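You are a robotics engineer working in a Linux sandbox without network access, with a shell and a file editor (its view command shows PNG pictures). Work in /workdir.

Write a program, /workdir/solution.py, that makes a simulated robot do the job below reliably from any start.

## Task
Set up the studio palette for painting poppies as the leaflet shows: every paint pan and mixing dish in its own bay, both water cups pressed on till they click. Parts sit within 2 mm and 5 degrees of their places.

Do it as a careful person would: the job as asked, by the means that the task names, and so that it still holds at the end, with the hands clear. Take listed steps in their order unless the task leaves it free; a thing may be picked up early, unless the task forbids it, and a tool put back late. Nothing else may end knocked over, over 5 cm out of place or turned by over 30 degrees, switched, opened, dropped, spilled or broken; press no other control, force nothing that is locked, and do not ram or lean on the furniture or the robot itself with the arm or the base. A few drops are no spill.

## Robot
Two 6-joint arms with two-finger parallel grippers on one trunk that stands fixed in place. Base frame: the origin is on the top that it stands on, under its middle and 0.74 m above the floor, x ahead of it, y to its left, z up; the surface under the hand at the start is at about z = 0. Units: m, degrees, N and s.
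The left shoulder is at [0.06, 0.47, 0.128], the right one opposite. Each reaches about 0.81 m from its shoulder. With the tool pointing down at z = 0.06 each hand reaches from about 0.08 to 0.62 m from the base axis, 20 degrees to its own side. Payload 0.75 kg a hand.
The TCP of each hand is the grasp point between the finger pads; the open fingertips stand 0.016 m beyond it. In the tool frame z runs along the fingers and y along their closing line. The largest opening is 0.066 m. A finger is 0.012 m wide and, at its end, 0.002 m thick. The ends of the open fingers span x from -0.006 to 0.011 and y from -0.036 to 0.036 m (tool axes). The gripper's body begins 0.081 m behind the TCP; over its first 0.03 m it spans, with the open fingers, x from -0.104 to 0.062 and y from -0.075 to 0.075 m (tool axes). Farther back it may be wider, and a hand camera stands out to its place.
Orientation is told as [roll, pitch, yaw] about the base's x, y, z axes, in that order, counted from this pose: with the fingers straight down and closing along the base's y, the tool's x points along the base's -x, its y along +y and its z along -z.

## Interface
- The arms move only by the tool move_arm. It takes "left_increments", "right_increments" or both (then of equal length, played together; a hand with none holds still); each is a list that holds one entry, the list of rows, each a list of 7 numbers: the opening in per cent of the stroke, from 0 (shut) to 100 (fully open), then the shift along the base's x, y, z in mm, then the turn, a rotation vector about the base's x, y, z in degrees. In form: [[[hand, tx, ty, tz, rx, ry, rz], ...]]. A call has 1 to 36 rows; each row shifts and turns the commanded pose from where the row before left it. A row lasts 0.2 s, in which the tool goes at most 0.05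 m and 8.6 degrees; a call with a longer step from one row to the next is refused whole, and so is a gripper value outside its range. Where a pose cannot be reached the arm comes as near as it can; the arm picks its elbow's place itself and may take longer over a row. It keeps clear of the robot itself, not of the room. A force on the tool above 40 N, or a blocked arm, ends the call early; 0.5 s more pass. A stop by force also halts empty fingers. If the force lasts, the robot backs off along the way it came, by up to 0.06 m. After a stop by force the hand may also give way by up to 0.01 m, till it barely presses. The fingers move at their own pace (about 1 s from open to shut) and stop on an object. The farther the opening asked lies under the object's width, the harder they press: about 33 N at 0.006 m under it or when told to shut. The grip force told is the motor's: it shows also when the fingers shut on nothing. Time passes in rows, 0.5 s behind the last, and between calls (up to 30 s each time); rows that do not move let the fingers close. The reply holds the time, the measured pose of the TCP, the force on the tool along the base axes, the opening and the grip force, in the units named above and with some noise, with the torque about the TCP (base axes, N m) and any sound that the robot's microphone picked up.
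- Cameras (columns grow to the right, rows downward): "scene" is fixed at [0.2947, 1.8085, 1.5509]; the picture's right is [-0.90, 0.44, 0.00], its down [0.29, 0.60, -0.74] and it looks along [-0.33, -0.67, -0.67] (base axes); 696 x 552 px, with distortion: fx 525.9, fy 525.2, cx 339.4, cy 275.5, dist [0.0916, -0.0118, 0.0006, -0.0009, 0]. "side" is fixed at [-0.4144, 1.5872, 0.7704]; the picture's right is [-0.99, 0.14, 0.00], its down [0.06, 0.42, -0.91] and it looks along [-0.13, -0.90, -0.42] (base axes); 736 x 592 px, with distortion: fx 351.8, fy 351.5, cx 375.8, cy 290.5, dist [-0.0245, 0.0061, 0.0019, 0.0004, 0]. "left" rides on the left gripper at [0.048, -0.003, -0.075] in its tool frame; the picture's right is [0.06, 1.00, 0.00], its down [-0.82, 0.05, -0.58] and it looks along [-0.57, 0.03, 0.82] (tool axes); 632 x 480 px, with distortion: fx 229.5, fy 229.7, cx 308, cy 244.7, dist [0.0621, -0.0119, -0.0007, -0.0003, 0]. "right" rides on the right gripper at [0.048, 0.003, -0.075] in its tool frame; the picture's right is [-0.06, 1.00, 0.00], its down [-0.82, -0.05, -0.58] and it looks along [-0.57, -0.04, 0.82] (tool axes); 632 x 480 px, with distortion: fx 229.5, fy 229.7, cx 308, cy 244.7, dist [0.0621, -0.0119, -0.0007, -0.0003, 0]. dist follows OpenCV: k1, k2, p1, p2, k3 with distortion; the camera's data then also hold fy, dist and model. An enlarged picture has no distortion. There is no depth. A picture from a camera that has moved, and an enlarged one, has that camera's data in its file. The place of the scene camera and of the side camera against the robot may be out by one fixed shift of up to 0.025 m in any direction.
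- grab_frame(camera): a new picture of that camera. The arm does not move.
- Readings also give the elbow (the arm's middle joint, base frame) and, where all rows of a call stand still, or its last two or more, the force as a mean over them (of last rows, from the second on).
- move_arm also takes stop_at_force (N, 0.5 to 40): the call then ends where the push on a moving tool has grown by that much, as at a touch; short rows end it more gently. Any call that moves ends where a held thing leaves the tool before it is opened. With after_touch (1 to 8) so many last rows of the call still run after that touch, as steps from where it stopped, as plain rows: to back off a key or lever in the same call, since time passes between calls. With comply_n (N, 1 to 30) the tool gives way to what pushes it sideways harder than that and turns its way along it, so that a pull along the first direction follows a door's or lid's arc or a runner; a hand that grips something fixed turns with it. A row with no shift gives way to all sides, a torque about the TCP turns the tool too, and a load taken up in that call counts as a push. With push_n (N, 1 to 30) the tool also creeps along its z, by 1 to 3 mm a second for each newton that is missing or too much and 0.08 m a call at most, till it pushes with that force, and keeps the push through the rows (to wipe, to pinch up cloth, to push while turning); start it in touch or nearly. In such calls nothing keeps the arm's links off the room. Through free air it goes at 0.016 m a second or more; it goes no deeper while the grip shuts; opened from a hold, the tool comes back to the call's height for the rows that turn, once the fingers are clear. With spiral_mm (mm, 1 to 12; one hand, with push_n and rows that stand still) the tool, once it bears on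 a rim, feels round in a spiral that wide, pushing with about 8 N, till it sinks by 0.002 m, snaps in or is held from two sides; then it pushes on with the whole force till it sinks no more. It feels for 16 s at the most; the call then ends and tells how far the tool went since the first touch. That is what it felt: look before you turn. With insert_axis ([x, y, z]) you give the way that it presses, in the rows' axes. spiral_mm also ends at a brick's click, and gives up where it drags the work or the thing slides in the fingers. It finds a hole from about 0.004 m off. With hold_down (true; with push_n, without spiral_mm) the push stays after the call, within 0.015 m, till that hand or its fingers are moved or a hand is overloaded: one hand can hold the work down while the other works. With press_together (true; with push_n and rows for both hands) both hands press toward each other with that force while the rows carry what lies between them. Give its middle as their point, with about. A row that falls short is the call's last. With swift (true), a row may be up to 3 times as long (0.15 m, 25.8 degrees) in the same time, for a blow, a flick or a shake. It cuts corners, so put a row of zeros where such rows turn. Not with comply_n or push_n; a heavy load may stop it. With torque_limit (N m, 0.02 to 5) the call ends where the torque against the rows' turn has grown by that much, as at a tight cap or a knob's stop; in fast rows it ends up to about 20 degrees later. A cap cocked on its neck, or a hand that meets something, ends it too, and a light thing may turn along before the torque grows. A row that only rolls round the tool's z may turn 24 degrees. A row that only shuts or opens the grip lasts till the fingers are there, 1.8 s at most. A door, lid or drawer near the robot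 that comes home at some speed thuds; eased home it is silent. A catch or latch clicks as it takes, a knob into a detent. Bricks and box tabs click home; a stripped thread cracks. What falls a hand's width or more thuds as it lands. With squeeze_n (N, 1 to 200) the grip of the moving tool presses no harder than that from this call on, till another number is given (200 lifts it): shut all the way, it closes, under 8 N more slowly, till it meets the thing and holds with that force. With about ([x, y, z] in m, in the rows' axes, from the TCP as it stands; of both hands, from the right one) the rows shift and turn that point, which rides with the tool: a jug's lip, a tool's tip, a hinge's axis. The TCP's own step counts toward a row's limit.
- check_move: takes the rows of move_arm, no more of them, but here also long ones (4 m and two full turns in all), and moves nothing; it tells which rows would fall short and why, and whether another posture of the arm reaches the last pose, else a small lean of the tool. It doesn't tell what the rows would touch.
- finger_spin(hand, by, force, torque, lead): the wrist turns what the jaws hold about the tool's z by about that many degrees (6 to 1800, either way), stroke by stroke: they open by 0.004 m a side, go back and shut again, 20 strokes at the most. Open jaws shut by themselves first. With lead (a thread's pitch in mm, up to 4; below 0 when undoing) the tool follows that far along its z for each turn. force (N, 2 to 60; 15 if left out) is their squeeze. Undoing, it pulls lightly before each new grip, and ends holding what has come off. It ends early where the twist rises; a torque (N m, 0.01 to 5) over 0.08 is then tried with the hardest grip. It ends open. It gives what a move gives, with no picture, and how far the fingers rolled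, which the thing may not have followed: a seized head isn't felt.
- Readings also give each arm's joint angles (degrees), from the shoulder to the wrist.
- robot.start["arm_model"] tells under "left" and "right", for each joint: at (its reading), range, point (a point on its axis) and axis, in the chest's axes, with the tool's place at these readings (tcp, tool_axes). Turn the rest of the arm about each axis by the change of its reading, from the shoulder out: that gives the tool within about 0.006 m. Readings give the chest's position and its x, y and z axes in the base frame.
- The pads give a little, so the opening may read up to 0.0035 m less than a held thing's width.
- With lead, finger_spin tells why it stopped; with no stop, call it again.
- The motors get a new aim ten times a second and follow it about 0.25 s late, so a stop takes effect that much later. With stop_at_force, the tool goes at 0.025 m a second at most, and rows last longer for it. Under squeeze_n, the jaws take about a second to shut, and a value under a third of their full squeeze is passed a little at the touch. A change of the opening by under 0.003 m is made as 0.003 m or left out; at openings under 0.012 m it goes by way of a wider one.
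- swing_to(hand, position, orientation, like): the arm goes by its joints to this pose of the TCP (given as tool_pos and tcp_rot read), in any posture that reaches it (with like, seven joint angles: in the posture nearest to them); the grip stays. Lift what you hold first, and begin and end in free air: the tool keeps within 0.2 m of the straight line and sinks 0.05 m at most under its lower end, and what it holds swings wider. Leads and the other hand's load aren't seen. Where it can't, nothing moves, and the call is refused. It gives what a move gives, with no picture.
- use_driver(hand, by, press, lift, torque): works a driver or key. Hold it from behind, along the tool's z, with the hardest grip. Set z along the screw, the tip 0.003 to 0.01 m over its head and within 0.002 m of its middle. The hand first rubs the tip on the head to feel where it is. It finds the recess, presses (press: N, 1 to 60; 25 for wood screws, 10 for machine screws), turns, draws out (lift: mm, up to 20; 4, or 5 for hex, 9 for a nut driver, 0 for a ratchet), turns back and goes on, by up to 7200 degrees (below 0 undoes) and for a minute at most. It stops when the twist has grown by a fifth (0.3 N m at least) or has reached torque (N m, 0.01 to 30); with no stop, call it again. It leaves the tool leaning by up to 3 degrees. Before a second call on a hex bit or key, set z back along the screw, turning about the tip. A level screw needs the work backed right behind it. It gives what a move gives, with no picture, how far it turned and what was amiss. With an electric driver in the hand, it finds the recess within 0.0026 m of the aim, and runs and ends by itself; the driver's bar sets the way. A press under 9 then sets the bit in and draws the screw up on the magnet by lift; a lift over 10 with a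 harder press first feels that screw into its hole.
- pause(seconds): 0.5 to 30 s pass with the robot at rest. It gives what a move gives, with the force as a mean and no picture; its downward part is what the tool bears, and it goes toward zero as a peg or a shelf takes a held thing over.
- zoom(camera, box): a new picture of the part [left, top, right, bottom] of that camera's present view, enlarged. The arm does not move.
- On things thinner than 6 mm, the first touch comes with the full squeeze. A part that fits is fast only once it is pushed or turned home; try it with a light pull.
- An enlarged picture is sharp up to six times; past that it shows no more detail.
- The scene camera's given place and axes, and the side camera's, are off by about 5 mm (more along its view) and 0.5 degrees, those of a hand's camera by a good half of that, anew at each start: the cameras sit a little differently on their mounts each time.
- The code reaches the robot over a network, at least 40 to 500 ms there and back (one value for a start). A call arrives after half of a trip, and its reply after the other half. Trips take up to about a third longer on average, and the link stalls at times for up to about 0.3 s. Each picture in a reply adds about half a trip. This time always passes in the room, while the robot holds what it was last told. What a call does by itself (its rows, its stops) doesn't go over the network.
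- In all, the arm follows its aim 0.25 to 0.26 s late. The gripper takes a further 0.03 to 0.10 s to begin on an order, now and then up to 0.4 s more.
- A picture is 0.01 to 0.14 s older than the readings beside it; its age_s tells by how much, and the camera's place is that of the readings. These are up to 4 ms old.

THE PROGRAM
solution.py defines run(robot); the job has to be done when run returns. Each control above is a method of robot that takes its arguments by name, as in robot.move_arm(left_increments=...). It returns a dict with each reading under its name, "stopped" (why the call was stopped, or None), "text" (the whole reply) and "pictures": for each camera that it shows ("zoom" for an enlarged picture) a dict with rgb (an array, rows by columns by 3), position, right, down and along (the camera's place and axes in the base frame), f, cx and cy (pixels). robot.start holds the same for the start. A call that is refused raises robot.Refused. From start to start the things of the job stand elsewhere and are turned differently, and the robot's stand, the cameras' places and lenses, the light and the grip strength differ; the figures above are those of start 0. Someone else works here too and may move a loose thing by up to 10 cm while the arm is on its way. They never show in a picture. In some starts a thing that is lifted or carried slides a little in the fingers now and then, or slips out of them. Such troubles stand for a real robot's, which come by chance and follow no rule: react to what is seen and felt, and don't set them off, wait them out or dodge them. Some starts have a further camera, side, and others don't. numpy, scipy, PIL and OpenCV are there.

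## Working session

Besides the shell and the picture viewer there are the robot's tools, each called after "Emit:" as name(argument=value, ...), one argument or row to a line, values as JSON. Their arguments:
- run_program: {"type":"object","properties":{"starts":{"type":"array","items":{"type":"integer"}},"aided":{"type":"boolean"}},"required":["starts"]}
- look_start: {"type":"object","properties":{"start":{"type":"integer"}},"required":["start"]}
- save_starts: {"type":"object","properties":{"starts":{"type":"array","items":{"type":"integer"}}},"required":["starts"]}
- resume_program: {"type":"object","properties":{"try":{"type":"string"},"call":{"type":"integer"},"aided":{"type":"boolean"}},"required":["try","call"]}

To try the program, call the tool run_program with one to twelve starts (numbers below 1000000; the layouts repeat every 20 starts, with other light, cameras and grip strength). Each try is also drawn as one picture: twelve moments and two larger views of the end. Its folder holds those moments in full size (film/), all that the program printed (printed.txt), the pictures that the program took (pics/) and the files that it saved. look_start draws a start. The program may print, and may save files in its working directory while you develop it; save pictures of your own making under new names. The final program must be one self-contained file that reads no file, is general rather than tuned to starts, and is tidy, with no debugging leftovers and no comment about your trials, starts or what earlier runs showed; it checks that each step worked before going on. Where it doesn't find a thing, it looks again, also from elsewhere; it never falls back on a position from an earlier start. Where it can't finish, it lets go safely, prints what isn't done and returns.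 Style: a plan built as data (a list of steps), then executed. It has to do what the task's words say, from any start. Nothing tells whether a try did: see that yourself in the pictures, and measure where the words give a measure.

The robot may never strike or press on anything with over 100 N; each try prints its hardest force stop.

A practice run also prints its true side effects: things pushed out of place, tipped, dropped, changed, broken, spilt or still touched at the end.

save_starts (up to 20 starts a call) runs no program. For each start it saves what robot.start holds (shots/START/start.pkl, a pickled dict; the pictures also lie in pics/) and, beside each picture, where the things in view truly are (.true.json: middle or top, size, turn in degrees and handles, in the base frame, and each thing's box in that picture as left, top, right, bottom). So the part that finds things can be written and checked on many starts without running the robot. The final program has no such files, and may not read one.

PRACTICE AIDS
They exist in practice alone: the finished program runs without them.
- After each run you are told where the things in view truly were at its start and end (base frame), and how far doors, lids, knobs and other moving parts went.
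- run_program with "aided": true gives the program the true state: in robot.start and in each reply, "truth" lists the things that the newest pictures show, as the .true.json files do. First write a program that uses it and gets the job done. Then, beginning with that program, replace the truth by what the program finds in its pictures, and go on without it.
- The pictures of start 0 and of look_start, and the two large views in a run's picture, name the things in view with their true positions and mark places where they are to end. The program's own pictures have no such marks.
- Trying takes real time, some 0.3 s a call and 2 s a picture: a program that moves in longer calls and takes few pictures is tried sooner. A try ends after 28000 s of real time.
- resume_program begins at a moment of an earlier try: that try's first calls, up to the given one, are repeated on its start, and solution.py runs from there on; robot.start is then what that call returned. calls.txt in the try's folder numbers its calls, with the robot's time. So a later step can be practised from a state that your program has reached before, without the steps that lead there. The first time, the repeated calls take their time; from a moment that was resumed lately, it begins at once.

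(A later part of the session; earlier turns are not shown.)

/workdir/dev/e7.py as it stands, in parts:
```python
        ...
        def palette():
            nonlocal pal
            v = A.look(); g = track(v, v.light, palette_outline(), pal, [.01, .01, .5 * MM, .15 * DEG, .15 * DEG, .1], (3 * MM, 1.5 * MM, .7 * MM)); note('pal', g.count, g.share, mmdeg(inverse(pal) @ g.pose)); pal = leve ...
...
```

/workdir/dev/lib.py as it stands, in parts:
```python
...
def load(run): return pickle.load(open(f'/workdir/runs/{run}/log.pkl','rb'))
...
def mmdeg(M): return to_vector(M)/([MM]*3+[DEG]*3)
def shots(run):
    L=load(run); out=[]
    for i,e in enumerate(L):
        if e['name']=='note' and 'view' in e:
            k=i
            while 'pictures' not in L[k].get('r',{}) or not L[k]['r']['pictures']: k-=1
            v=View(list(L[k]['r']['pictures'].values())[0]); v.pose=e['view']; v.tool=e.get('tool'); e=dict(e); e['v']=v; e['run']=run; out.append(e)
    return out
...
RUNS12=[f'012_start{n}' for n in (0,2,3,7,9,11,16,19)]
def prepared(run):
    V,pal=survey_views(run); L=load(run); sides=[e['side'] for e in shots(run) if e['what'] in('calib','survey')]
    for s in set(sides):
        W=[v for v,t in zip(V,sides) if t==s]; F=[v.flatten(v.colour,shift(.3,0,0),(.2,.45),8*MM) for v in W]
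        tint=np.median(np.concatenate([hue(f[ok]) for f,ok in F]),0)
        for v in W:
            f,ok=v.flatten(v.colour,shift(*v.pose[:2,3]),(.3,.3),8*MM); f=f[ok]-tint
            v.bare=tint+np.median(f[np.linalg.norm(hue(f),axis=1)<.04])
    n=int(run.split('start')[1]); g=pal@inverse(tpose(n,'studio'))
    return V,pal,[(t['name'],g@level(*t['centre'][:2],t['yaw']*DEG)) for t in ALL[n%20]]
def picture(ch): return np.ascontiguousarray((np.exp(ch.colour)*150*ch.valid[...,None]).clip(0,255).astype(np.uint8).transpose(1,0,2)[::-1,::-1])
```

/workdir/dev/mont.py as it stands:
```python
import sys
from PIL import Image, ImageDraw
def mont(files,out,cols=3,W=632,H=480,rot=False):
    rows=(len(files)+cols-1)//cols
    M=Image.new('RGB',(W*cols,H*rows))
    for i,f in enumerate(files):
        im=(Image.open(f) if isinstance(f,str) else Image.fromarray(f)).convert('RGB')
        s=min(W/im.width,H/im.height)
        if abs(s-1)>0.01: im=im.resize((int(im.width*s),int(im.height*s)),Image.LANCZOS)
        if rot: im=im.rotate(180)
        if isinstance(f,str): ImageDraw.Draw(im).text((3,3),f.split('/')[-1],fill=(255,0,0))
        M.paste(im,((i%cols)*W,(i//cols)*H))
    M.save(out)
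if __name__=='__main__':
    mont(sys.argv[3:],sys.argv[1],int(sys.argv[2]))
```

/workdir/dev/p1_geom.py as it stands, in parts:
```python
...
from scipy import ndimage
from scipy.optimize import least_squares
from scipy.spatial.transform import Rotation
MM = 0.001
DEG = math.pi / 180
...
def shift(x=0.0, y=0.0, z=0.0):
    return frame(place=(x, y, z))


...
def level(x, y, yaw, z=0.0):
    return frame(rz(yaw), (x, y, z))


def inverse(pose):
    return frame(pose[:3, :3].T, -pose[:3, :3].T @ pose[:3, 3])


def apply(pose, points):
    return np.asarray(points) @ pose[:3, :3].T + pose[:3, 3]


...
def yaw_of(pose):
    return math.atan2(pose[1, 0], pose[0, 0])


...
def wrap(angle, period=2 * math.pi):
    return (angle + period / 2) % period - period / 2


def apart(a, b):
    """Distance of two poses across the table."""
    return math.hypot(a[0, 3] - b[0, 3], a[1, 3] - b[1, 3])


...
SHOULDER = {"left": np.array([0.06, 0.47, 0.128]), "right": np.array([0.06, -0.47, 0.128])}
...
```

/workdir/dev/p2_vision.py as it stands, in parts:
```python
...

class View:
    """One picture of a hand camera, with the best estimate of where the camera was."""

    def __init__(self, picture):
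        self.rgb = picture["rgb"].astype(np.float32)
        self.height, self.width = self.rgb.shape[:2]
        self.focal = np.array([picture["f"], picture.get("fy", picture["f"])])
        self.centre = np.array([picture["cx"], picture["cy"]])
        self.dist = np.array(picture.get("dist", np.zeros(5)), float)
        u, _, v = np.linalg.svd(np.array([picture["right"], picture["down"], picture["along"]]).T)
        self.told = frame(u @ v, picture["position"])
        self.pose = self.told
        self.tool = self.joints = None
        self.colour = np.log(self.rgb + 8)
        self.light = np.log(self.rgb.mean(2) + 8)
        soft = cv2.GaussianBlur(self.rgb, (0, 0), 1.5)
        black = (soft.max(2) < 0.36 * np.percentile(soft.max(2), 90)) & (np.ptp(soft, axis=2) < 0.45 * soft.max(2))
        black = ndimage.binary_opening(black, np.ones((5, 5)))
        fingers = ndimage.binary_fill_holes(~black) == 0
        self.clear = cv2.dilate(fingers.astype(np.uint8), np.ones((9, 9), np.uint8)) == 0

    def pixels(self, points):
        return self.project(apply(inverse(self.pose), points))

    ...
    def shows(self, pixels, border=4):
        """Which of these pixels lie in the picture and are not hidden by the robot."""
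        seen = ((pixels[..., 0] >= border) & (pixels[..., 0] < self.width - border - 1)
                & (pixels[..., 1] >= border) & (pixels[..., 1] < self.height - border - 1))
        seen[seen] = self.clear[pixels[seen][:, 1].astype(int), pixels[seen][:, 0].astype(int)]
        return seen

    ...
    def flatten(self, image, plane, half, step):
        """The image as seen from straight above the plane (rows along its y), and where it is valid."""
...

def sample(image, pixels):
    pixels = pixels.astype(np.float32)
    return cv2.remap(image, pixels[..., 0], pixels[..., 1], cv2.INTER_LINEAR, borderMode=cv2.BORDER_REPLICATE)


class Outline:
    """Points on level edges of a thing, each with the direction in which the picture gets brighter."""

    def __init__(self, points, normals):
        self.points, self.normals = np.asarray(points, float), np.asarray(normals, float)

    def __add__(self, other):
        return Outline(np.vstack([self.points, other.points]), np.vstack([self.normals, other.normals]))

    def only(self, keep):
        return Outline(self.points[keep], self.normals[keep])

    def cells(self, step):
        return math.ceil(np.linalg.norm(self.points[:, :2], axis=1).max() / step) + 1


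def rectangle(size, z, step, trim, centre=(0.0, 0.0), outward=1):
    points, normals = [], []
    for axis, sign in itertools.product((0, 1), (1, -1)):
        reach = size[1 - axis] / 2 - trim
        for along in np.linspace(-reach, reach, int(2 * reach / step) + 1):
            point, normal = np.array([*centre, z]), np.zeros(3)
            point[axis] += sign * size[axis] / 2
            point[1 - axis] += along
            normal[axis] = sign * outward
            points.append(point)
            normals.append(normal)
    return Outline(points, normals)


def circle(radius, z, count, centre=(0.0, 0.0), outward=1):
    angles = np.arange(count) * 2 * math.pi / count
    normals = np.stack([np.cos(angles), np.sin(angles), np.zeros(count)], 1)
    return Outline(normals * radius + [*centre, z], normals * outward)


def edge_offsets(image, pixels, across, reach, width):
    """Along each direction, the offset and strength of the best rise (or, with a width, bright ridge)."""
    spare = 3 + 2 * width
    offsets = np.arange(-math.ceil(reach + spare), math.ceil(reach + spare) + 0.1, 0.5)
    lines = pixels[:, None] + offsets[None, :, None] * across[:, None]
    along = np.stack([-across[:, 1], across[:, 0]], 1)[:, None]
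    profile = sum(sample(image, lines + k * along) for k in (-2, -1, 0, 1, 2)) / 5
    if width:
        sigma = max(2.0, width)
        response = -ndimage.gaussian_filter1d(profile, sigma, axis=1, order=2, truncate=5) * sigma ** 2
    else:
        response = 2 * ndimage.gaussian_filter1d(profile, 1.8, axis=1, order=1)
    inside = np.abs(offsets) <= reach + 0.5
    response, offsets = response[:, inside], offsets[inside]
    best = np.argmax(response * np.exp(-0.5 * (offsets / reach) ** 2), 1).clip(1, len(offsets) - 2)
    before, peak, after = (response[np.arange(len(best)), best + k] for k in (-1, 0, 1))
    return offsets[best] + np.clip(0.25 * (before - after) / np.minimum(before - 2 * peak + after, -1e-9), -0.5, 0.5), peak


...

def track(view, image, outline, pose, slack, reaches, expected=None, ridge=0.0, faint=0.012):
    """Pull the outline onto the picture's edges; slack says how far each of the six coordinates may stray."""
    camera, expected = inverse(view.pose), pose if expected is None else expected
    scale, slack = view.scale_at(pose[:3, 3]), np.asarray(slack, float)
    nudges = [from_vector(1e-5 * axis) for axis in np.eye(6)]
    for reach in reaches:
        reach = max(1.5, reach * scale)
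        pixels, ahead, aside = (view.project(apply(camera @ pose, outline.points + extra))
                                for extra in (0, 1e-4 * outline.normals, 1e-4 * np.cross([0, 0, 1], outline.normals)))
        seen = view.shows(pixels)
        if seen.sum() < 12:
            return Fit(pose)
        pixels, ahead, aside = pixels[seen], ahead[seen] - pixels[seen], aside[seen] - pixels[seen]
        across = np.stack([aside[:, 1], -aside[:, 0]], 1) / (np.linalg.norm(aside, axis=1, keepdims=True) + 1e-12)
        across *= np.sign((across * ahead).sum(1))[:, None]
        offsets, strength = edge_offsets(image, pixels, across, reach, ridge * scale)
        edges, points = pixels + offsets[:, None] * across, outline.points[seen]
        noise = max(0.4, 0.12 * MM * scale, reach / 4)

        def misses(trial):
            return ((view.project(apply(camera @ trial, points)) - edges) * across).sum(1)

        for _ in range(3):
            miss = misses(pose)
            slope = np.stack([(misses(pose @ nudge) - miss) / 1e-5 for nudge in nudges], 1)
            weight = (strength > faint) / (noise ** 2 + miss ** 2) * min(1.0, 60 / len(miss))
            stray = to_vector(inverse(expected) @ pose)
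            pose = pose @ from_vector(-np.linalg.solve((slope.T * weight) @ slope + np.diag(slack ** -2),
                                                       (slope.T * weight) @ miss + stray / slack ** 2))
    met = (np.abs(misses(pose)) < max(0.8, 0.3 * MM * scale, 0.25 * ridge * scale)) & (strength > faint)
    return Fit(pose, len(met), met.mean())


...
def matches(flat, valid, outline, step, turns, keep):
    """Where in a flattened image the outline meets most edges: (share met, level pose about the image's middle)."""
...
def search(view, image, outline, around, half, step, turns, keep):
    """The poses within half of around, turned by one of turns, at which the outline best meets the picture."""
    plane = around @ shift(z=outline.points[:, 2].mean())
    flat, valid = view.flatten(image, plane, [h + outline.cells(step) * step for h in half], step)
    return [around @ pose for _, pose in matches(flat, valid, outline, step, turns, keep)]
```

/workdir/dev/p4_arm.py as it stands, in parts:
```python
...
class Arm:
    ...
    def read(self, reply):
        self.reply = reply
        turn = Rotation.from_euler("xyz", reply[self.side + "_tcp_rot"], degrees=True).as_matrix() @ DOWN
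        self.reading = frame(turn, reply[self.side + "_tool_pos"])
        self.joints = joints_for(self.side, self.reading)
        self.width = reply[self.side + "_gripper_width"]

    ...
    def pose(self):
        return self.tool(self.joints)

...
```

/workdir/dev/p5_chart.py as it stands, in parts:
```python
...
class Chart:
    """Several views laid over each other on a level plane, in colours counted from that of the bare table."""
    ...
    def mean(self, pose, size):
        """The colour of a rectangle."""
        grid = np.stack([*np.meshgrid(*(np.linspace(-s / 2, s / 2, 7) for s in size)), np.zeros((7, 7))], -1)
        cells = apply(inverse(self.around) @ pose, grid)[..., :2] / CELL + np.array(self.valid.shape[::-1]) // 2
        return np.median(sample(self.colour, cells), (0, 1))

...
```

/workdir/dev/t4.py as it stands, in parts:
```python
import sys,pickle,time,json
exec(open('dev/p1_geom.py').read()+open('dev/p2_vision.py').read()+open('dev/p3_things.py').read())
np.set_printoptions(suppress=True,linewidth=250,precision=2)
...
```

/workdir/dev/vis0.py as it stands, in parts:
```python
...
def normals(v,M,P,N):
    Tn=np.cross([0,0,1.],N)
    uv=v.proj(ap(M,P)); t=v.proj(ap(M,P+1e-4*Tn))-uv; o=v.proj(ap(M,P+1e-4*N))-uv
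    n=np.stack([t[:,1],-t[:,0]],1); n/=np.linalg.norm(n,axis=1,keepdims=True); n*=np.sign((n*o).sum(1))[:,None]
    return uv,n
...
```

View /workdir/v/a.png

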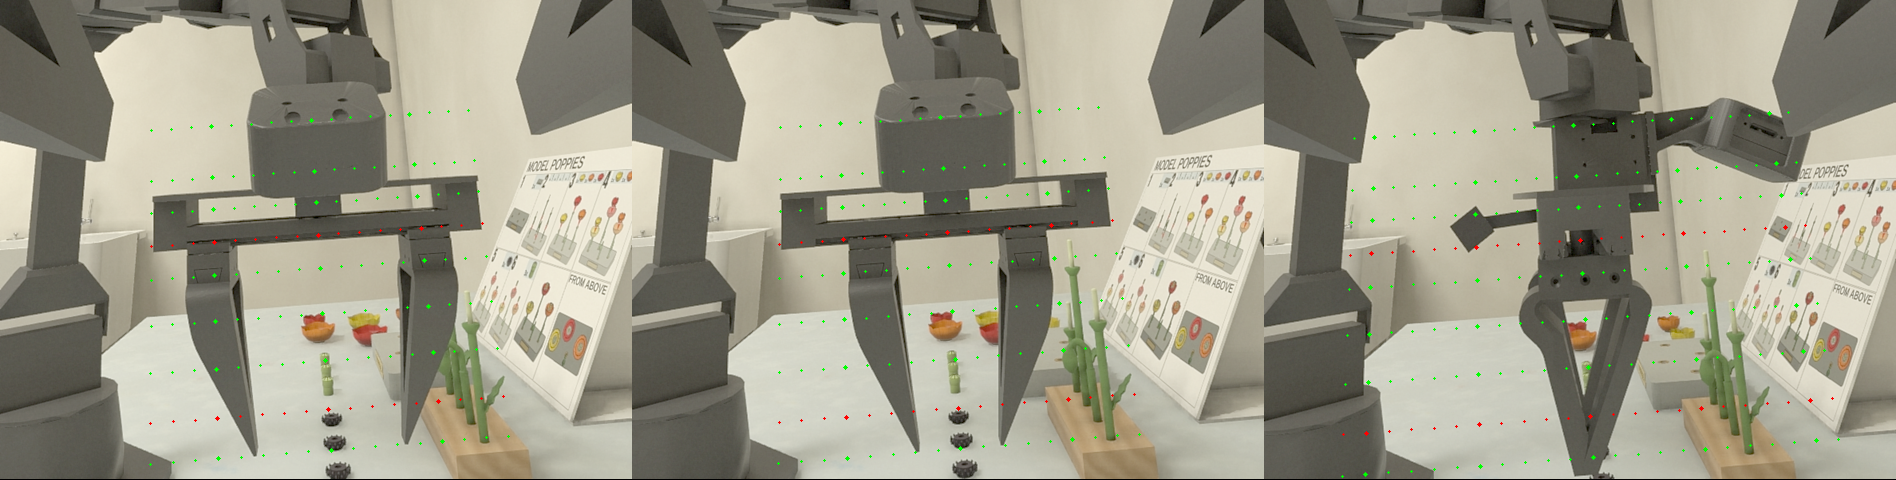

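```bash
cd /workdir; cat > dev/t13.py <<'EOF'
exec(open('dev/lib.py').read())
S=[e for r in('010_start13','010_start15','010_start12') for e in shots(r) if 'dish' in e['kind']]
ims=[]
for e in S:
    v=e['v']; v.clear[:]=True; P=e['part']; eye=apply(inverse(P),v.pose[:3,3])
    inner=rectangle((.077,.051),.0165,1.5*MM,5*MM); outer=rectangle((.081,.055),.0165,1.5*MM,6*MM,outward=-1); ridge=rectangle((.079,.053),.017,1.5*MM,5*MM)
    t0=time.time(); g=search(v,v.light,inner+outer,P,(.012,.012),.5*MM,np.arange(-8,9,2)*DEG,3)
    sl=[.02,.02,.3*MM,.1*DEG,.1*DEG,.2]; fs=[track(v,v.light,o,g[0],sl,(MM,.7*MM,.5*MM),ridge=r) for o,r in((inner,0),(outer,0),(inner+outer,0),(ridge,1.5*MM))]
    print(e['what'][:5],e['kind'][:5],np.round(eye[:2]/eye[2],1),' | '.join(f'{f.share:.2f} '+str(mmdeg(inverse(P)@f.pose)[[0,1,5]].round(1)) for f in fs),round(time.time()-t0,2))
    f,ok=v.flatten(v.rgb,fs[2].pose@shift(z=.0165),(.048,.034),.25*MM); f=(f*255/f.max()).astype(np.uint8).copy()
    for p in (inner+outer).points: cv2.circle(f,(int(p[0]/.25/MM+192),int(p[1]/.25/MM+136)),0,(255,0,0),-1)
    ims.append(f)
mont(ims[:20],'v/a.png',5,W=385,H=273)
D=pickle.load(open('dev/charts.pkl','rb'))
for name in('plain','divided'):
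    o=[]
    for run,(d,pal,T) in D.items():
        ch=Chart.__new__(Chart); ch.__dict__=d; P=[P for n,P in T if n.startswith(name)][0]
        c=np.array([ch.mean(P@shift(x),(.014,.016)) for x in(-.024,0,.024)]); o.append(np.r_[(c[:,0]-c[:,1]),(c[:,2]-c[:,1]),c.mean(1)])
    print(np.array(o))
EOF
python3 dev/t13.py
```

```text
table plain [-0. -0.] 0.97 [ 1.  -0.1 -0.5] | 0.92 [ 1.1 -0.2 -0.4] | 0.60 [ 1.1 -0.1 -0.5] | 0.99 [ 0.8 -0.1 -0.3] 0.07
table plain [-0.3 -0.6] 0.99 [ 1.   0.6 -0.4] | 0.93 [-0.1 -0.8 -0.6] | 0.71 [ 0.7  0.3 -0.4] | 1.00 [ 0.8  0.  -0.3] 0.06
table plain [-0.5  0.4] 0.73 [ 1.8 -0.8 -0.4] | 0.99 [ 1.4 -0.3 -0.4] | 0.86 [ 1.6 -0.5 -0.4] | 1.00 [ 0.8 -0.2 -0.6] 0.06
table plain [ 0.3 -0.2] 0.99 [ 0.5 -0.  -0.5] | 0.94 [ 0.7 -0.1 -0.3] | 0.97 [ 0.6 -0.1 -0.4] | 1.00 [ 0.4 -0.2  0.1] 0.06
gripp plain [-1. -0.] 0.80 [ 0.3 -0.5  0.1] | 0.80 [ 0.  -0.5 -0. ] | 0.59 [ 0.3 -0.5  0. ] | 0.89 [ 0.3 -0.5 -0.4] 0.06
held plain [-1. -0.] 0.64 [ 0.9 -0.8  0.2] | 0.36 [ 4.4 -0.6 -0.6] | 0.36 [ 3.7 -0.8 -0. ] | 0.62 [ 2.4 -0.9  0.2] 0.06
table divid [-0.  0.] 0.89 [ 0.8  1.1 -0.8] | 0.63 [ 0.9  1.3 -0.8] | 0.62 [ 0.8  1.1 -0.8] | 1.00 [ 0.9  1.3 -0.8] 0.06
table divid [-0.7  0. ] 0.79 [ 0.4  0.7 -0.7] | 0.95 [-0.3  0.8 -0.8] | 0.78 [ 0.1  0.7 -0.7] | 0.91 [ 0.1  0.8 -0.5] 0.07
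table divid [0.2 0.7] 0.88 [ 0.4  1.  -1.1] | 0.95 [ 0.4  1.7 -1. ] | 0.80 [ 0.5  1.2 -1. ] | 1.00 [ 0.5  2.  -0.5] 0.07
table divid [-0.1 -0.4] 0.86 [ 0.2  1.1 -0.8] | 0.87 [ 0.7  1.7 -1. ] | 0.79 [ 0.2  1.  -0.8] | 0.92 [ 0.2  1.  -0.7] 0.07
gripp divid [-0.  0.] 0.53 [-0.  -0.8 -1.8] | 0.43 [-0.2 -0.7 -1.4] | 0.50 [-0.1 -0.8 -1.6] | 0.82 [ 0.4 -0.4 -0.5] 0.06
table plain [-0. -0.] 1.00 [-0.9 -0.   0.2] | 0.99 [-0.8 -0.1  0.4] | 0.64 [-0.8 -0.   0.2] | 0.99 [-1.   0.1  0.1] 0.06
table plain [-0.6 -0.4] 1.00 [-0.4  0.4  0.3] | 0.99 [-1.2 -0.2  0.3] | 0.79 [-0.8  0.2  0.2] | 1.00 [-0.6  0.2  0.4] 0.06
table plain [-0.3  0.7] 0.96 [-0.9 -0.3  0.3] | 1.00 [-1.2  0.7  0.3] | 0.83 [-0.9 -0.   0.3] | 0.99 [-1.3  0.4  0.3] 0.07
table plain [ 0.2 -0.4] 0.87 [-1.3 -0.   0.3] | 0.74 [-1.1 -0.5  0.1] | 0.78 [-1.3 -0.1  0.2] | 0.95 [-1.4 -0.1  0.6] 0.07
gripp plain [-0.5 -0. ] 0.82 [-0.9  0.4  0.1] | 0.74 [-1.2  0.5  0.8] | 0.69 [-1.   0.6  0.4] | 0.92 [-0.5  0.6  0.3] 0.06
held plain [-0.5 -0. ] 1.00 [-0.9  0.4  0. ] | 0.66 [-0.6  0.7  0.3] | 0.64 [-0.9  0.4  0. ] | 1.00 [-1.2  0.5 -0. ] 0.06
table divid [-0.  0.] 0.83 [ 0.4 -0.2  0.6] | 0.69 [ 0.2 -0.2  0.5] | 0.70 [ 0.4 -0.2  0.6] | 1.00 [0.5 0.  0.4] 0.06
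table divid [-0.7 -0.1] 0.79 [ 0.3 -0.4  0.5] | 0.83 [-0.6 -0.5  0.5] | 0.86 [-0.3 -0.5  0.6] | 0.91 [-0.3 -0.3  0.5] 0.07
table divid [0.1 0.7] 0.97 [ 0.2 -0.6  0.4] | 0.99 [0.2 0.2 0.5] | 0.84 [ 0.3 -0.5  0.4] | 0.99 [0.4 0.4 0.5] 0.07
table divid [-0.  -0.4] 0.95 [ 0.  -0.5  0.5] | 0.84 [ 0.1 -0.2  0.2] | 0.83 [-0.  -0.5  0.5] | 0.96 [-0.2 -0.4  0.5] 0.07
gripp divid [-1.1  0. ] 0.49 [ 3.8 -2.2  1.7] | 0.59 [ 2.7 -2.   1.2] | 0.50 [ 3.  -2.   1.5] | 0.68 [ 1.3 -1.8  1.1] 0.06
held divid [-1.1  0. ] 0.39 [ 2.1 -1.   2.3] | 0.64 [ 2.3 -1.7  0.9] | 0.49 [ 3.1 -1.3  1.6] | 0.70 [ 0.5 -1.4  2. ] 0.07
[[ 0.12  0.11  0.04 -0.03 -0.13 -0.17  0.08  0.11  0.08]
 [ 0.09  0.09  0.04 -0.04 -0.1  -0.13  0.09  0.12  0.08]
 [ 0.15  0.1   0.04 -0.03 -0.13 -0.12  0.11  0.14  0.11]
 [ 0.18  0.11  0.03 -0.05 -0.09 -0.1   0.03  0.12  0.1 ]
 [ 0.16  0.1   0.04 -0.03 -0.14 -0.13  0.08  0.15  0.15]
 [ 0.12  0.09  0.04 -0.04 -0.15 -0.17  0.09  0.12  0.09]
 [ 0.14  0.08  0.03 -0.03 -0.05 -0.08  0.09  0.18  0.11]
 [ 0.06  0.05  0.04 -0.04 -0.07 -0.1   0.13  0.1  -0.06]]
[[-0.03  0.04  0.05  0.05 -0.15  0.04 -0.02 -0.08 -0.  ]
 [-0.05  0.04  0.03  0.06 -0.12  0.01  0.05 -0.08  0.05]
 [-0.02  0.05  0.05  0.06 -0.1   0.04 -0.1  -0.1   0.04]
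 [-0.06  0.04  0.04  0.06 -0.14  0.05  0.01 -0.02  0.04]
 [-0.06  0.03  0.04  0.09 -0.13 -0.04  0.03 -0.11 -0.04]
 [ 0.    0.03  0.04  0.04 -0.09  0.03 -0.1  -0.08 -0.05]
 [-0.02  0.04  0.05  0.02 -0.1   0.02 -0.12 -0.19 -0.15]
 [-0.05  0.04  0.05  0.08 -0.14  0.05  0.05  0.01  0.06]]
```

View /workdir/v/a.png

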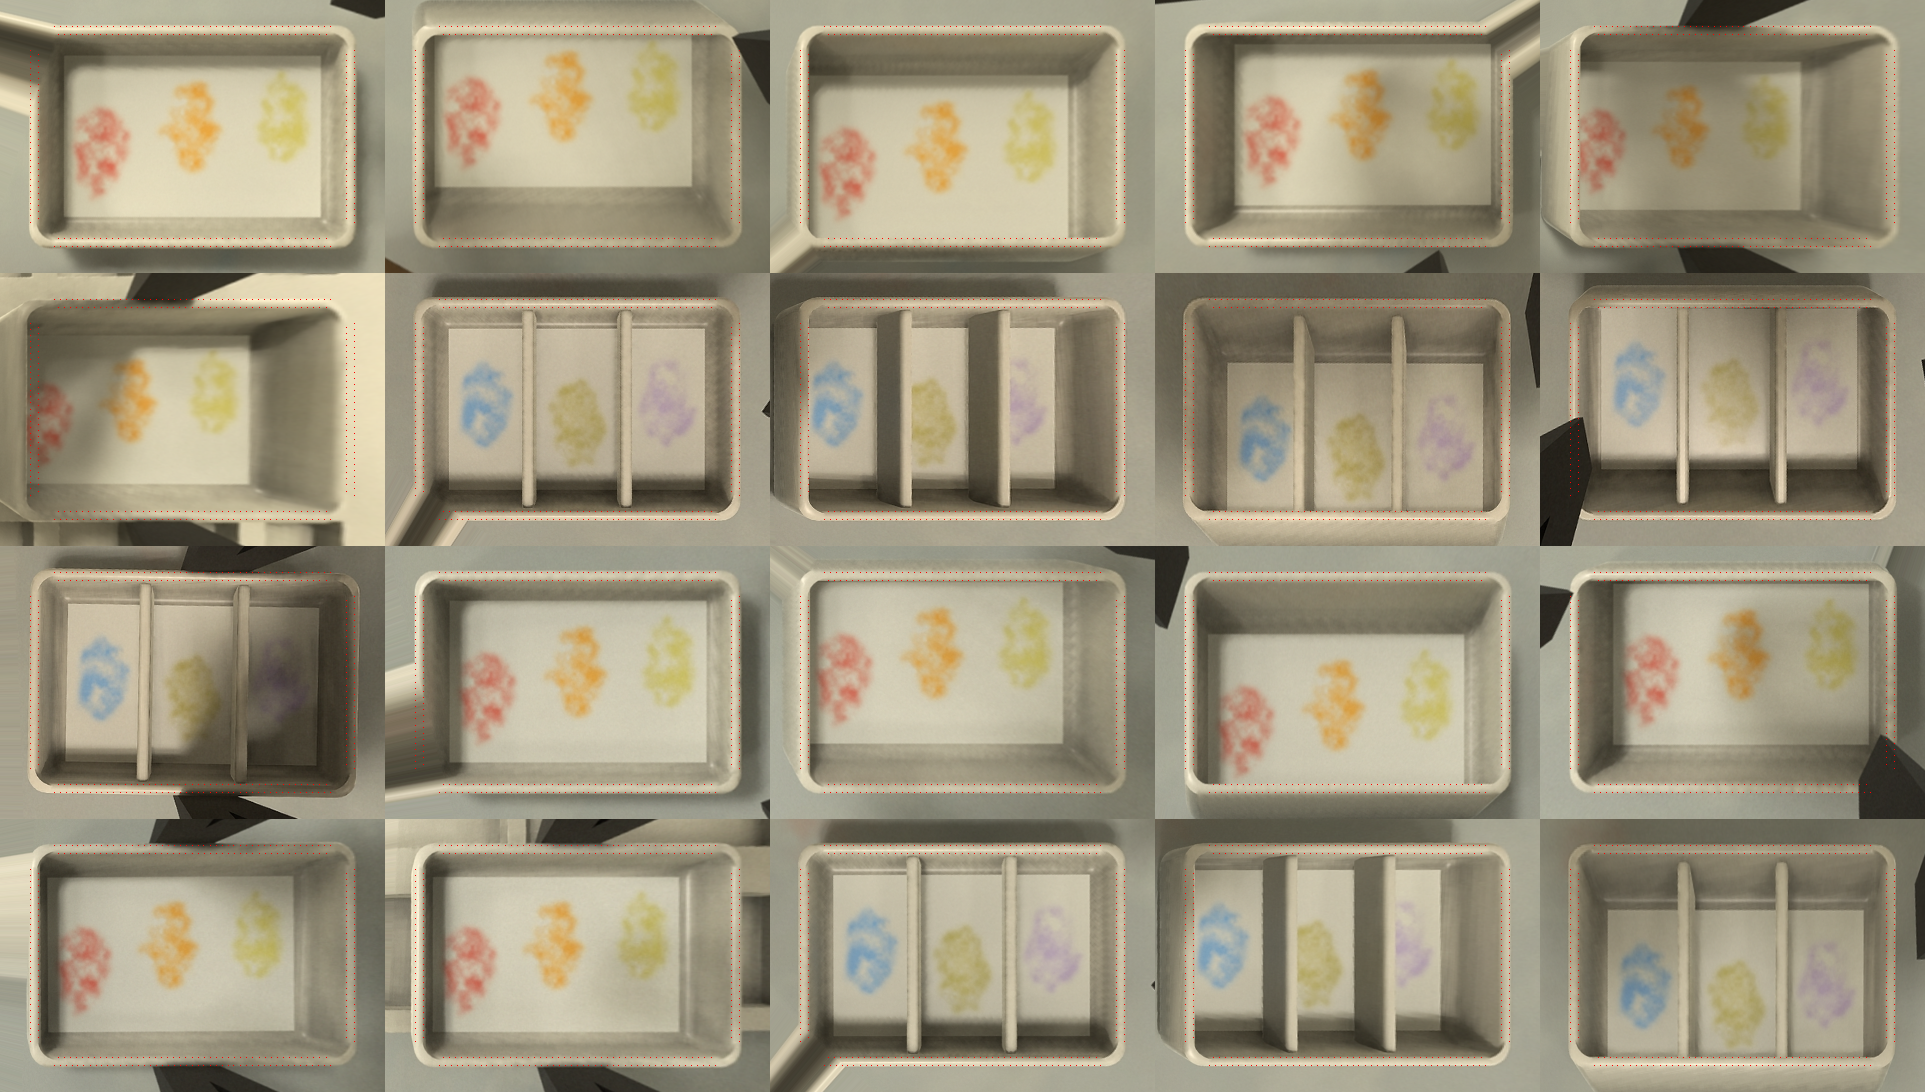

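```bash
cd /workdir; python3 - <<'EOF'
s=open('dev/p2_vision.py').read()
s=s.replace('''    def __init__(self, picture):
''','''    def __init__(self, picture, masked=True):
''')
old=s[s.index("        self.tool = self.joints = None"):s.index("    def pixels")]
s=s.replace(old,'''        self.tool = self.joints = self.tint = None
        self.colour = np.log(self.rgb + 8)
        self.light = np.log(self.rgb.mean(2) + 8)
        self.clear = ~robot_in(self.rgb) if masked else np.ones(self.light.shape, bool)

''')
s=s.replace('''def sample(image, pixels):''','''def robot_in(rgb):
    """The black areas that reach in from the picture's border."""
    soft = cv2.GaussianBlur(rgb, (0, 0), 1.5)
    black = (soft.max(2) < 0.36 * np.percentile(soft.max(2), 90)) & (np.ptp(soft, axis=2) < 0.45 * soft.max(2))
    rest = ndimage.binary_fill_holes(~ndimage.binary_opening(black, np.ones((5, 5))))
    return cv2.dilate((~rest).astype(np.uint8), np.ones((9, 9), np.uint8)) > 0


def hue(colour):
    """The part of a logarithmic colour that shadows leave alone."""
    return colour - colour.mean(-1, keepdims=True)


def sample(image, pixels):''')
old=s[s.index("class Outline"):s.index("    def cells")]
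s=s.replace(old,'''class Outline:
    """Points on level edges of a thing, each with the direction in which the picture gets brighter.

    Points marked as ridges lie on thin bright lines instead.
    """

    def __init__(self, points, normals, ridges=False):
        self.points, self.normals = np.array(points, float), np.array(normals, float)
        self.ridges = np.broadcast_to(ridges, len(self.points))

    def __add__(self, other):
        return Outline(np.r_[self.points, other.points], np.r_[self.normals, other.normals],
                       np.r_[self.ridges, other.ridges])

    def only(self, keep):
        return Outline(self.points[keep], self.normals[keep], self.ridges[keep])

''')
s=s.replace("centre=(0.0, 0.0), outward=1):\n    points, normals = [], []","centre=(0.0, 0.0), outward=1, ridge=False):\n    points, normals = [], []").replace("    return Outline(points, normals)\n","    return Outline(points, normals, ridge)\n")
old=s[s.index("def edge_offsets"):s.index("    inside = np.abs")]
s=s.replace(old,'''def edge_offsets(image, pixels, across, reach, ridges, width):
    """Along each direction, the offset and strength of the best rise, or of the best ridge of that width."""
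    spare = math.ceil(reach + 3 + 2 * width * ridges.any())
    offsets = np.arange(-spare, spare + 0.1, 0.5)
    lines = pixels[:, None] + offsets[None, :, None] * across[:, None]
    along = np.stack([-across[:, 1], across[:, 0]], 1)[:, None]
    profile = sum(sample(image, lines + k * along) for k in (-2, -1, 0, 1, 2)) / 5
    response, sigma = 2 * ndimage.gaussian_filter1d(profile, 1.8, axis=1, order=1), max(2.0, width)
    response[ridges] = -ndimage.gaussian_filter1d(profile[ridges], sigma, axis=1, order=2, truncate=5) * sigma ** 2
''')
s=s.replace("reaches, expected=None, ridge=0.0, faint=0.012):","reaches):").replace("camera, expected = inverse(view.pose), pose if expected is None else expected","camera, expected = inverse(view.pose), pose")
s=s.replace("edge_offsets(image, pixels, across, reach, ridge * scale)","edge_offsets(image, pixels, across, reach, outline.ridges[seen], 1.5 * MM * scale)")
s=s.replace("(strength > faint)","(strength > FAINT)").replace("max(0.8, 0.3 * MM * scale, 0.25 * ridge * scale)","max(0.8, 0.35 * MM * scale)")
s=s.replace("class View:","FAINT = 0.012\n\n\nclass View:")
open('dev/p2_vision.py','w').write(s)
EOF
cat > dev/p3_things.py <<'EOF'

# ---------------------------------------------------------------- the palette and its parts

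PALETTE_SIZE, PALETTE_TOP, BAY_FLOOR = (0.246, 0.176), 0.013, 0.007
PEG_RADIUS, PEG_TOP = 0.006, 0.020
LOOSE = [0.05, 0.05, 0.05, 0.2, 0.2, 0.2]
LYING = [0.02, 0.02, 0.5 * MM, 0.15 * DEG, 0.15 * DEG, 0.2]


class Part:
    """A loose part. Its origin is the middle of its underside; place is where that goes on the palette."""

    floor, tip, squeeze = BAY_FLOOR, 8.5 * MM, 25

    def __init__(self, name, place, colour):
        self.name, self.place, self.colour = name, place, np.array(colour)
        self.pose, self.seated = None, False

    def seat(self, palette):
        return palette @ shift(*self.place, self.floor)

    def top(self, pose):
        return apply(pose, [0, 0, self.size[2]])

    def width(self, turn):
        """Between the fingers of a hand that is turned so against the part."""
        return self.size[0] if turn % 180 == 90 else self.size[1]

    def image(self, view):
        return view.light

    def socket(self):
        """The edges of its empty place on the palette."""
        return rectangle(np.add(self.size[:2], MM), PALETTE_TOP, 3 * MM, 1.5 * MM, self.place)

    def footprint(self):
        return np.array([[1, 1, 0], [1, -1, 0], [-1, -1, 0], [-1, 1, 0]]) * self.size / 2

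    def outline(self, eye):
        return self.rim

    def fit(self, view, guesses, slack, reaches):
        """The best fit of its outline from these first guesses."""
        image = self.image(view)
        return max((track(view, image, self.outline(apply(inverse(guess), view.pose[:3, 3])), guess, slack, reaches)
                    for guess in guesses), key=lambda fit: fit.share)

    def find(self, view, near):
        """Where it lies flat, if that is within a finger's width of near."""
        guesses = search(view, self.image(view), self.rim, near, (0.014, 0.014), 0.7 * MM, self.askew, 3)
        return self.fit(view, guesses, LYING, [1.5 * MM, MM, 0.5 * MM])


class Pan(Part):
    size, turns, period = (0.026, 0.036, 0.016), (0, 90, 180, 270), 180
    rim, askew = rectangle((0.0228, 0.0328), 0.0161, MM, 2.5 * MM), np.arange(-15, 16, 3) * DEG

    def image(self, view):
        if np.linalg.norm(hue(self.colour)) < 0.1:
            return view.light
        return np.exp(-np.ptp(cv2.GaussianBlur(view.colour, (0, 0), 0.6) - view.tint, axis=2)).astype(np.float32)

    def outline(self, eye):
        """The paint lies a little lower than the rim, which hides its near edges."""
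        edges = self.rim.only(slice(None))
        edges.points[((eye - edges.points) * edges.normals).sum(1) < 0, 2] -= 0.6 * MM
        return edges


class Dish(Part):
    size, turns, period = (0.082, 0.056, 0.016), (0, 180), 360
    rim = (rectangle((0.077, 0.051), 0.0155, 1.5 * MM, 5 * MM)
           + rectangle((0.081, 0.055), 0.0155, 1.5 * MM, 6 * MM, outward=-1))
    askew = np.arange(-9, 10, 1.5) * DEG

    def __init__(self, name, place, colour, dividers=()):
        super().__init__(name, place, colour)
        self.walls = [-0.036, *dividers, 0.036]

    def outline(self, eye):
        """The rim, and as much of the bright floor as the walls leave in sight."""
        floor = rectangle((0.0704, 0.0443), 0.0043, 1.5 * MM, 2 * MM, outward=-1)
        over = floor.points + (eye - floor.points) * 0.012 / (eye[2] - 0.0043)
        seen = (np.digitize(over[:, 0], self.walls) == np.digitize(floor.points[:, 0], self.walls))
        return (rectangle((0.079, 0.053), 0.0154, 1.5 * MM, 5 * MM, ridge=True)
                + floor.only(seen & (np.abs(over[:, 1]) < 0.023)))


class Cup(Part):
    size, turns, period = (0.042, 0.042, 0.038), tuple(range(0, 360, 15)), 15
    floor, tip = PALETTE_TOP, 21 * MM
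    rim, askew = circle(0.01825, 0.0381, 90), [0.0]

    def socket(self):
        return circle(PEG_RADIUS, PEG_TOP, 24, self.place)

    def footprint(self):
        return circle(self.size[0] / 2, 0, 16).points


def palette_outline(parts):
    outline = rectangle(PALETTE_SIZE, PALETTE_TOP, 3 * MM, 12 * MM, outward=-1)
    return sum((part.socket() for part in parts if not part.seated), outline)


def find_palette(view, parts, around, half, turns):
    """The palette as the camera sees it, without trusting the camera's pose."""
    outline = palette_outline(parts)
    fits = [track(view, view.light, outline, guess, LOOSE, [6 * MM, 5 * MM, 4 * MM, 3 * MM, 2 * MM, MM])
            for guess in search(view, view.light, outline, around, half, 3 * MM, turns, 12)]
    return max(fits, key=lambda fit: fit.count * (fit.share - 0.5))


def leaflet_parts():
    """The parts in the leaflet's order; colours are logarithms of red, green and blue against the table's."""
    plain = [[0.10, -0.03, -0.07], [0.10, 0.01, -0.11], [0.07, 0.03, -0.10]]
    divided = [[-0.05, -0.01, 0.06], [0.07, 0.03, -0.10], [0.02, -0.02, 0.00]]
    return [Pan("scarlet pan", (-0.099, 0.062), (0.22, -0.95, -1.09)),
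            Pan("rose pan", (-0.063, 0.062), (0.24, -0.53, -0.15)),
            Pan("sienna pan", (-0.027, 0.062), (-0.38, -0.90, -1.26)),
            Pan("orange pan", (0.009, 0.062), (0.29, -0.35, -1.45)),
            Pan("lemon pan", (0.045, 0.062), (0.28, 0.14, -2.04)),
            Pan("grey pan", (-0.099, -0.062), (-0.60, -0.62, -0.61)),
            Pan("ultramarine pan", (-0.063, -0.062), (-1.09, -0.88, -0.06)),
            Pan("turquoise pan", (-0.027, -0.062), (-1.18, -0.09, -0.06)),
            Pan("sap green pan", (0.009, -0.062), (-0.81, -0.28, -1.09)),
            Pan("violet pan", (0.045, -0.062), (-0.48, -1.01, -0.20)),
            Dish("plain dish", (-0.0715, 0.0), plain),
            Dish("divided dish", (0.0175, 0.0), divided, dividers=(-0.0125, 0.0125)),
            Cup("first water cup", (0.095, 0.04), (-1.18, -0.93, -0.71)),
            Cup("second water cup", (0.095, -0.04), (-1.18, -0.93, -0.71))]
EOF
cat > dev/p5_chart.py <<'EOF'


# ---------------------------------------------------------------- the table from above

CELL = 2 * MM
CORNER, CELLS = np.array([-0.04, -0.72]), (661, 421)
GROUND = np.dstack([np.indices(CELLS)[::-1].transpose(1, 2, 0) * CELL + CORNER, np.zeros(CELLS)])
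MIDDLE = shift(*GROUND[CELLS[0] // 2, CELLS[1] // 2])
POSTS = [(SHOULDER["left"][:2], 0.075, 0.2), (SHOULDER["right"][:2], 0.075, 0.2), (np.zeros(2), 0.03, 1.0)]
LEAFLET_SIZE, LEAFLET_LEAN = (0.195, 0.42, 0.27), 27 * DEG
TALL = 1.0


def cells_of(points):
    column, row = np.moveaxis(np.round((points[..., :2] - CORNER) / CELL).astype(int), -1, 0)
    return row.clip(0, CELLS[0] - 1), column.clip(0, CELLS[1] - 1)


def area(pose, corners, margin=0.0):
    """The cells under a level shape."""
    mask = np.zeros(CELLS, np.uint8)
    cv2.fillConvexPoly(mask, np.round((apply(pose, corners)[:, :2] - CORNER) / CELL * 16).astype(np.int32), 1, shift=4)
    return widened(mask, margin) > 0


def widened(image, margin):
    return cv2.dilate(image, cv2.getStructuringElement(cv2.MORPH_ELLIPSE, (2 * round(margin / CELL) + 1,) * 2))


def palette_area(palette, margin=0.0):
    return area(palette, np.array([[1, 1, 0], [1, -1, 0], [-1, -1, 0], [-1, 1, 0]]) * [*PALETTE_SIZE, 0] / 2, margin)


def median(layers):
    """Over the first axis, leaving out what is not a number."""
    count, ordered = np.isfinite(layers).sum(0)[None], np.sort(layers, 0)
    return sum(np.take_along_axis(ordered, np.maximum(k, 0), 0)[0] for k in ((count - 1) // 2, count // 2)) / 2


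def table_tint(views):
    """The hue that one camera gives to the bare table."""
    flats = [view.flatten(view.colour, shift(0.3, 0), (0.2, 0.45), 8 * MM) for view in views]
    return np.median(np.concatenate([hue(flat[valid]) for flat, valid in flats]), 0)


def against_table(view):
    """The picture's colours, counted from that of the bare table."""
    flat, valid = view.flatten(view.colour, shift(*view.pose[:2, 3]), (0.3, 0.3), 8 * MM)
    colours = flat[valid] - view.tint
    bare = np.argsort(np.linalg.norm(hue(colours), axis=1))[:1 + len(colours) // 3]
    return (view.colour - view.tint - np.median(colours[bare])).astype(np.float32)


class Chart:
    """Several views laid over each other on a level plane at that height."""

    def __init__(self, views, height):
        layers = []
        for view in views:
            flat, valid = view.flatten(against_table(view), MIDDLE @ shift(z=height), MIDDLE[:2, 3] - CORNER, CELL)
            valid &= np.linalg.norm(GROUND[..., :2] - view.pose[:2, 3], axis=2) < 1.2 * view.pose[2, 3]
            layers.append(np.where(valid[..., None], flat, np.nan))
        colour = median(np.array(layers))
        self.valid = np.isfinite(colour[..., 0])
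        self.colour = np.nan_to_num(colour).astype(np.float32)
        self.light = self.colour.mean(2)
        self.vivid = np.linalg.norm(hue(self.colour), axis=2)

    def mean(self, pose, size):
        """The colour of a rectangle."""
        grid = np.stack([*np.meshgrid(*(np.linspace(-s / 2, s / 2, 9) for s in size)), np.zeros((9, 9))], -1)
        return self.colour[cells_of(apply(pose, grid))].mean((0, 1))

    def find(self, image, outline, turns, keep, where):
        border = outline.cells(CELL)
        found = matches(np.pad(image, border, "edge"), np.pad(self.valid & where, border), outline, CELL, turns, keep)
        return [(score, MIDDLE @ pose) for score, pose in found]


def spaced(found, gap, taken=()):
    """Of finds in the order of their merit, those that keep that gap from all better ones and from the taken."""
    kept = []
    for score, pose in found:
        if all(apart(pose, other) > gap for other in [*taken, *(pose for _, pose in kept)]):
            kept.append((score, pose))
    return kept


def paired(parts, poses, costs, limit):
    """Give each part the pose that suits it, at the least cost for all."""
    costs = np.minimum(np.reshape(costs, (len(parts), len(poses))), limit)
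    return {parts[i]: poses[k] for i, k in zip(*linear_sum_assignment(costs)) if costs[i, k] < limit}


def find_cups(chart, cups, where):
    blue = np.exp(-(np.linalg.norm(hue(chart.colour - cups[0].colour), axis=2) / 0.2) ** 2) * (chart.light < -0.4)
    blue = cv2.GaussianBlur((blue * where).astype(np.float32), (0, 0), 6)
    peaks = np.argwhere((blue == ndimage.maximum_filter(blue, 15)) & (blue > 0.4))
    poses = [shift(*GROUND[tuple(peak)]) for peak in peaks]
    return paired(cups, poses, [[apart(cup.pose, pose) for pose in poses] for cup in cups], 2.0)


def find_pans(chart, pans, where):
    found = chart.find(0.7 * chart.light - chart.vivid, rectangle((0.0235, 0.0335), 0, CELL, CELL),
                       np.arange(0, 180, 6) * DEG, 60, where)
    found = [(score, pose) for score, pose in spaced(found, 0.02) if score > 0.4]
    colours = [chart.mean(pose, (0.012, 0.02)) for _, pose in found]
    costs = [[colour_gap(colour, pan.colour) + 1 - score for colour, (score, _) in zip(colours, found)] for pan in pans]
    return paired(pans, [pose for _, pose in found], costs, 0.85)


def colour_gap(seen, paint):
    """How unlike a paint a colour is; the paint may shine, which makes it paler."""
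    shining = np.log(np.exp(paint) + np.linspace(-0.02, 0.3, 17)[:, None])
    return np.min(np.linalg.norm(hue(seen - shining), axis=1) + 0.4 * np.abs((seen - shining).mean(1)))


def find_dishes(chart, dishes, where):
    rim = rectangle((0.0746, 0.0486), 0, CELL, 4 * MM) + rectangle((0.0834, 0.0574), 0, CELL, 4 * MM, outward=-1)
    found = spaced(chart.find(chart.light, rim, np.arange(0, 180, 3) * DEG, 20, where), 0.05)
    result = {}
    for dish in dishes:
        def cost(score, pose):
            stains = np.array([chart.mean(pose @ shift(x), (0.014, 0.02)) for x in (-0.024, 0, 0.024)])
            return 2 * np.linalg.norm(hue(stains) - dish.colour) + 0.6 - score

        choices = [(cost(score, pose @ level(0, 0, turn)), pose @ level(0, 0, turn))
                   for score, pose in found for turn in (0, math.pi)]
        least, pose = min(choices, key=lambda choice: choice[0], default=(math.inf, None))
        if least < 0.5:
            result[dish] = pose
    return result


def find_parts(chart, parts, where):
    """The poses of those parts that the chart shows within where."""
    found = {}
    for kind, finder in ((Cup, find_cups), (Pan, find_pans), (Dish, find_dishes)):
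        wanted = [part for part in parts if isinstance(part, kind)]
        found.update(finder(chart, wanted, where) if wanted else {})
        for part, pose in found.items():
            where = where & ~area(pose, part.footprint(), 4 * MM * (kind is Cup))
    return found


def find_walls(chart):
    """Heights: tall from where the table ends, at the back and at both sides."""
    heights, other = np.zeros(CELLS, np.float32), chart.colour[..., 0] - chart.colour[..., 2] > 0.07
    ahead = (GROUND[..., 0] > 0.2) & chart.valid
    for along, axis in ((GROUND[..., 0], 0), (GROUND[..., 1], 1), (-GROUND[..., 1], 1)):
        share = (other & ahead).sum(axis) / np.maximum(ahead.sum(axis), 50)
        lines = along.mean(axis)
        ends = lines[(share > 0.85) & (lines > 0.5)]
        heights[along > ends.min(initial=math.inf) - 6 * MM] = TALL
    return heights


def find_leaflets(chart, where):
    """Heights: the slopes of the leaflets that stand on the table."""
    paper = 0.15 * (np.clip((chart.colour[..., 0] - chart.colour[..., 2]) / 0.08, 0, 1) + np.clip(chart.light / 0.2, -1, 1))
    foot = rectangle((0.06, LEAFLET_SIZE[1]), 0, CELL, CELL, (0.03, 0), outward=-1)
    found = chart.find(paper, foot.only(foot.normals[:, 0] > -0.5), np.arange(-15, 15.1, 0.75) * DEG, 12, where)
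    heights = np.zeros(CELLS, np.float32)
    for score, pose in spaced(found, LEAFLET_SIZE[1]):
        x, y, _ = np.moveaxis(apply(inverse(pose), GROUND), -1, 0)
        under = (x > 0) & (x < LEAFLET_SIZE[0]) & (np.abs(y) < LEAFLET_SIZE[1] / 2 + CELL) & (score > 0.36)
        heights[under] = np.minimum(x[under] / math.tan(LEAFLET_LEAN), LEAFLET_SIZE[2]) + MM
    return heights


def find_clutter(views, chart, where):
    """Heights: how far up the other coloured things reach, as nearly all views agree."""
    feet = ndimage.binary_opening((chart.vivid > 0.15) & where, np.ones((4, 4)))
    near = (widened(feet.astype(np.uint8), 0.02) > 0) & where
    levels = np.arange(0.01, 0.25, 0.005)
    points = GROUND[near][:, None] + levels[:, None] * [0, 0, 1]
    seen, hits = np.zeros(points.shape[:2]), np.zeros(points.shape[:2])
    for view in views:
        vivid = np.linalg.norm(hue(cv2.GaussianBlur(view.colour, (0, 0), 0.7) - view.tint), axis=2) > 0.15
        pixels = view.pixels(points)
        shown = view.shows(pixels)
        column, row = np.round(pixels[shown]).astype(int).T
        seen += shown
        hits[shown] += cv2.dilate(vivid.astype(np.uint8), np.ones((3, 3), np.uint8))[row, column]
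    heights = np.zeros(CELLS, np.float32)
    heights[near] = np.where((seen >= 4) & (hits >= 0.8 * seen), levels + 0.01, 0).max(1)
    return heights
EOF
sed -i 's/from scipy.optimize import least_squares/from scipy.optimize import least_squares, linear_sum_assignment/' dev/p1_geom.py
python3 - <<'EOF'
s=open('/workdir/dev/lib.py').read()
old=s[s.index("        W=[v for"):s.index("    n=int(run")]
s=s.replace(old,"        W=[v for v,t in zip(V,sides) if t==s]; tint=table_tint(W)\n        for v in W: v.tint=tint\n")
open('/workdir/dev/lib.py','w').write(s)
EOF
cat > dev/t14.py <<'EOF'
exec(open('dev/lib.py').read())
ims=[]; FIX={}
for run in RUNS12:
    V,pal,T=prepared(run); t0=time.time(); ch=Chart(V,.016); low=Chart(V,0); parts=leaflet_parts()
    for p in parts: p.pose=p.seat(pal)
    off=~palette_area(pal,4*MM); fixed=np.maximum(find_walls(low),find_leaflets(low,off))
    F=find_parts(ch,parts,off&(fixed==0)); where=off&(widened(fixed,.01)==0)
    for p,P in F.items(): where&=~area(P,p.footprint(),.015)
    fixed=np.maximum(fixed,find_clutter(V,low,where)); FIX[run]=(fixed,pal,T)
    o=[]
    for p in parts:
        key=p.name.split()[0] if 'cup' not in p.name else 'clip'; c=[P for n,P in T if n.startswith(key)]
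        if p not in F: o.append('MISS '+p.name); continue
        P=min(c,key=lambda P:apart(P,F[p])); o.append(f'{apart(P,F[p])/MM:.0f}/{wrap(yaw_of(P)-yaw_of(F[p]),p.period*DEG)/DEG*(p.period>15):.0f}')
    print(run,' '.join(o),round(time.time()-t0,1))
    for n,P in T:
        if 'leaflet' in n:
            L=P@level(0,-0.0965,math.pi/2); pts=apply(L,np.array([[x,y,0] for y in(-.15,0,.15) for x in(.02,)])); print('   leaflet edge error mm',(fixed[cells_of(pts)]*math.tan(LEAFLET_LEAN)-.02)/MM)
        if 'stem' in n: print('   stem',n,widened(fixed,.004)[cells_of(P[:3,3])])
    im=picture(low); h=np.ascontiguousarray(fixed.T[::-1,::-1]); c=cv2.applyColorMap((h/.27*255).clip(0,255).astype(np.uint8),cv2.COLORMAP_JET)[...,::-1]; im[h>0]=(.3*im[h>0]+.7*c[h>0]); ims.append(im)
pickle.dump(FIX,open('dev/fixed.pkl','wb'))
mont(ims,'v/a.png',3,W=661,H=421)
EOF
python3 dev/t14.py
```

```text
012_start0 2/1 3/-2 2/-0 1/2 1/3 3/-4 3/-1 1/-0 1/-0 2/-1 3/-0 1/-0 1/-0 3/0 5.9
   leaflet edge error mm [-3.55 -3.66 -1.77]
012_start2 1/0 2/1 1/-2 1/-2 0/0 1/-2 1/-2 1/-1 2/-1 1/-5 2/0 1/0 2/0 3/0 6.3
   stem long poppy stem 0.17
012_start3 1/-2 2/-4 3/1 1/-3 2/1 1/1 1/-2 3/2 1/2 1/2 4/0 1/1 2/0 1/-0 5.7
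   leaflet edge error mm [-3.53 -1.43 -1.32]
012_start7 3/-3 2/2 2/-1 1/-2 2/-1 6/1 5/-3 3/2 2/0 1/1 3/0 2/0 6/0 5/0 6.2
   stem medium poppy stem 0.13
012_start9 1/-1 3/1 2/1 1/2 2/-4 697/19 3/1 3/-1 3/-1 2/1 4/-1 3/-2 6/-0 1/-0 6.2
   leaflet edge error mm [-5.5  -3.47 -1.43]
012_start11 1/-2 2/-1 0/-4 0/0 2/-2 1/1 2/-1 2/1 3/-4 2/-2 3/-1 3/-2 3/0 1/-0 6.4
   leaflet edge error mm [-5.53 -3.49  0.54]
012_start16 1/-3 3/-1 3/-4 1/0 1/4 1/1 0/-3 3/3 2/-4 2/-4 1/1 1/-1 1/0 3/0 6.7
   leaflet edge error mm [-3.53 -3.49 -3.46]
012_start19 3/-1 3/-3 4/-3 4/1 2/0 2/-2 3/-3 3/-1 1/-2 1/0 5/-2 0/-2 3/-0 1/0 6.7
   stem medium poppy stem 0.13
```

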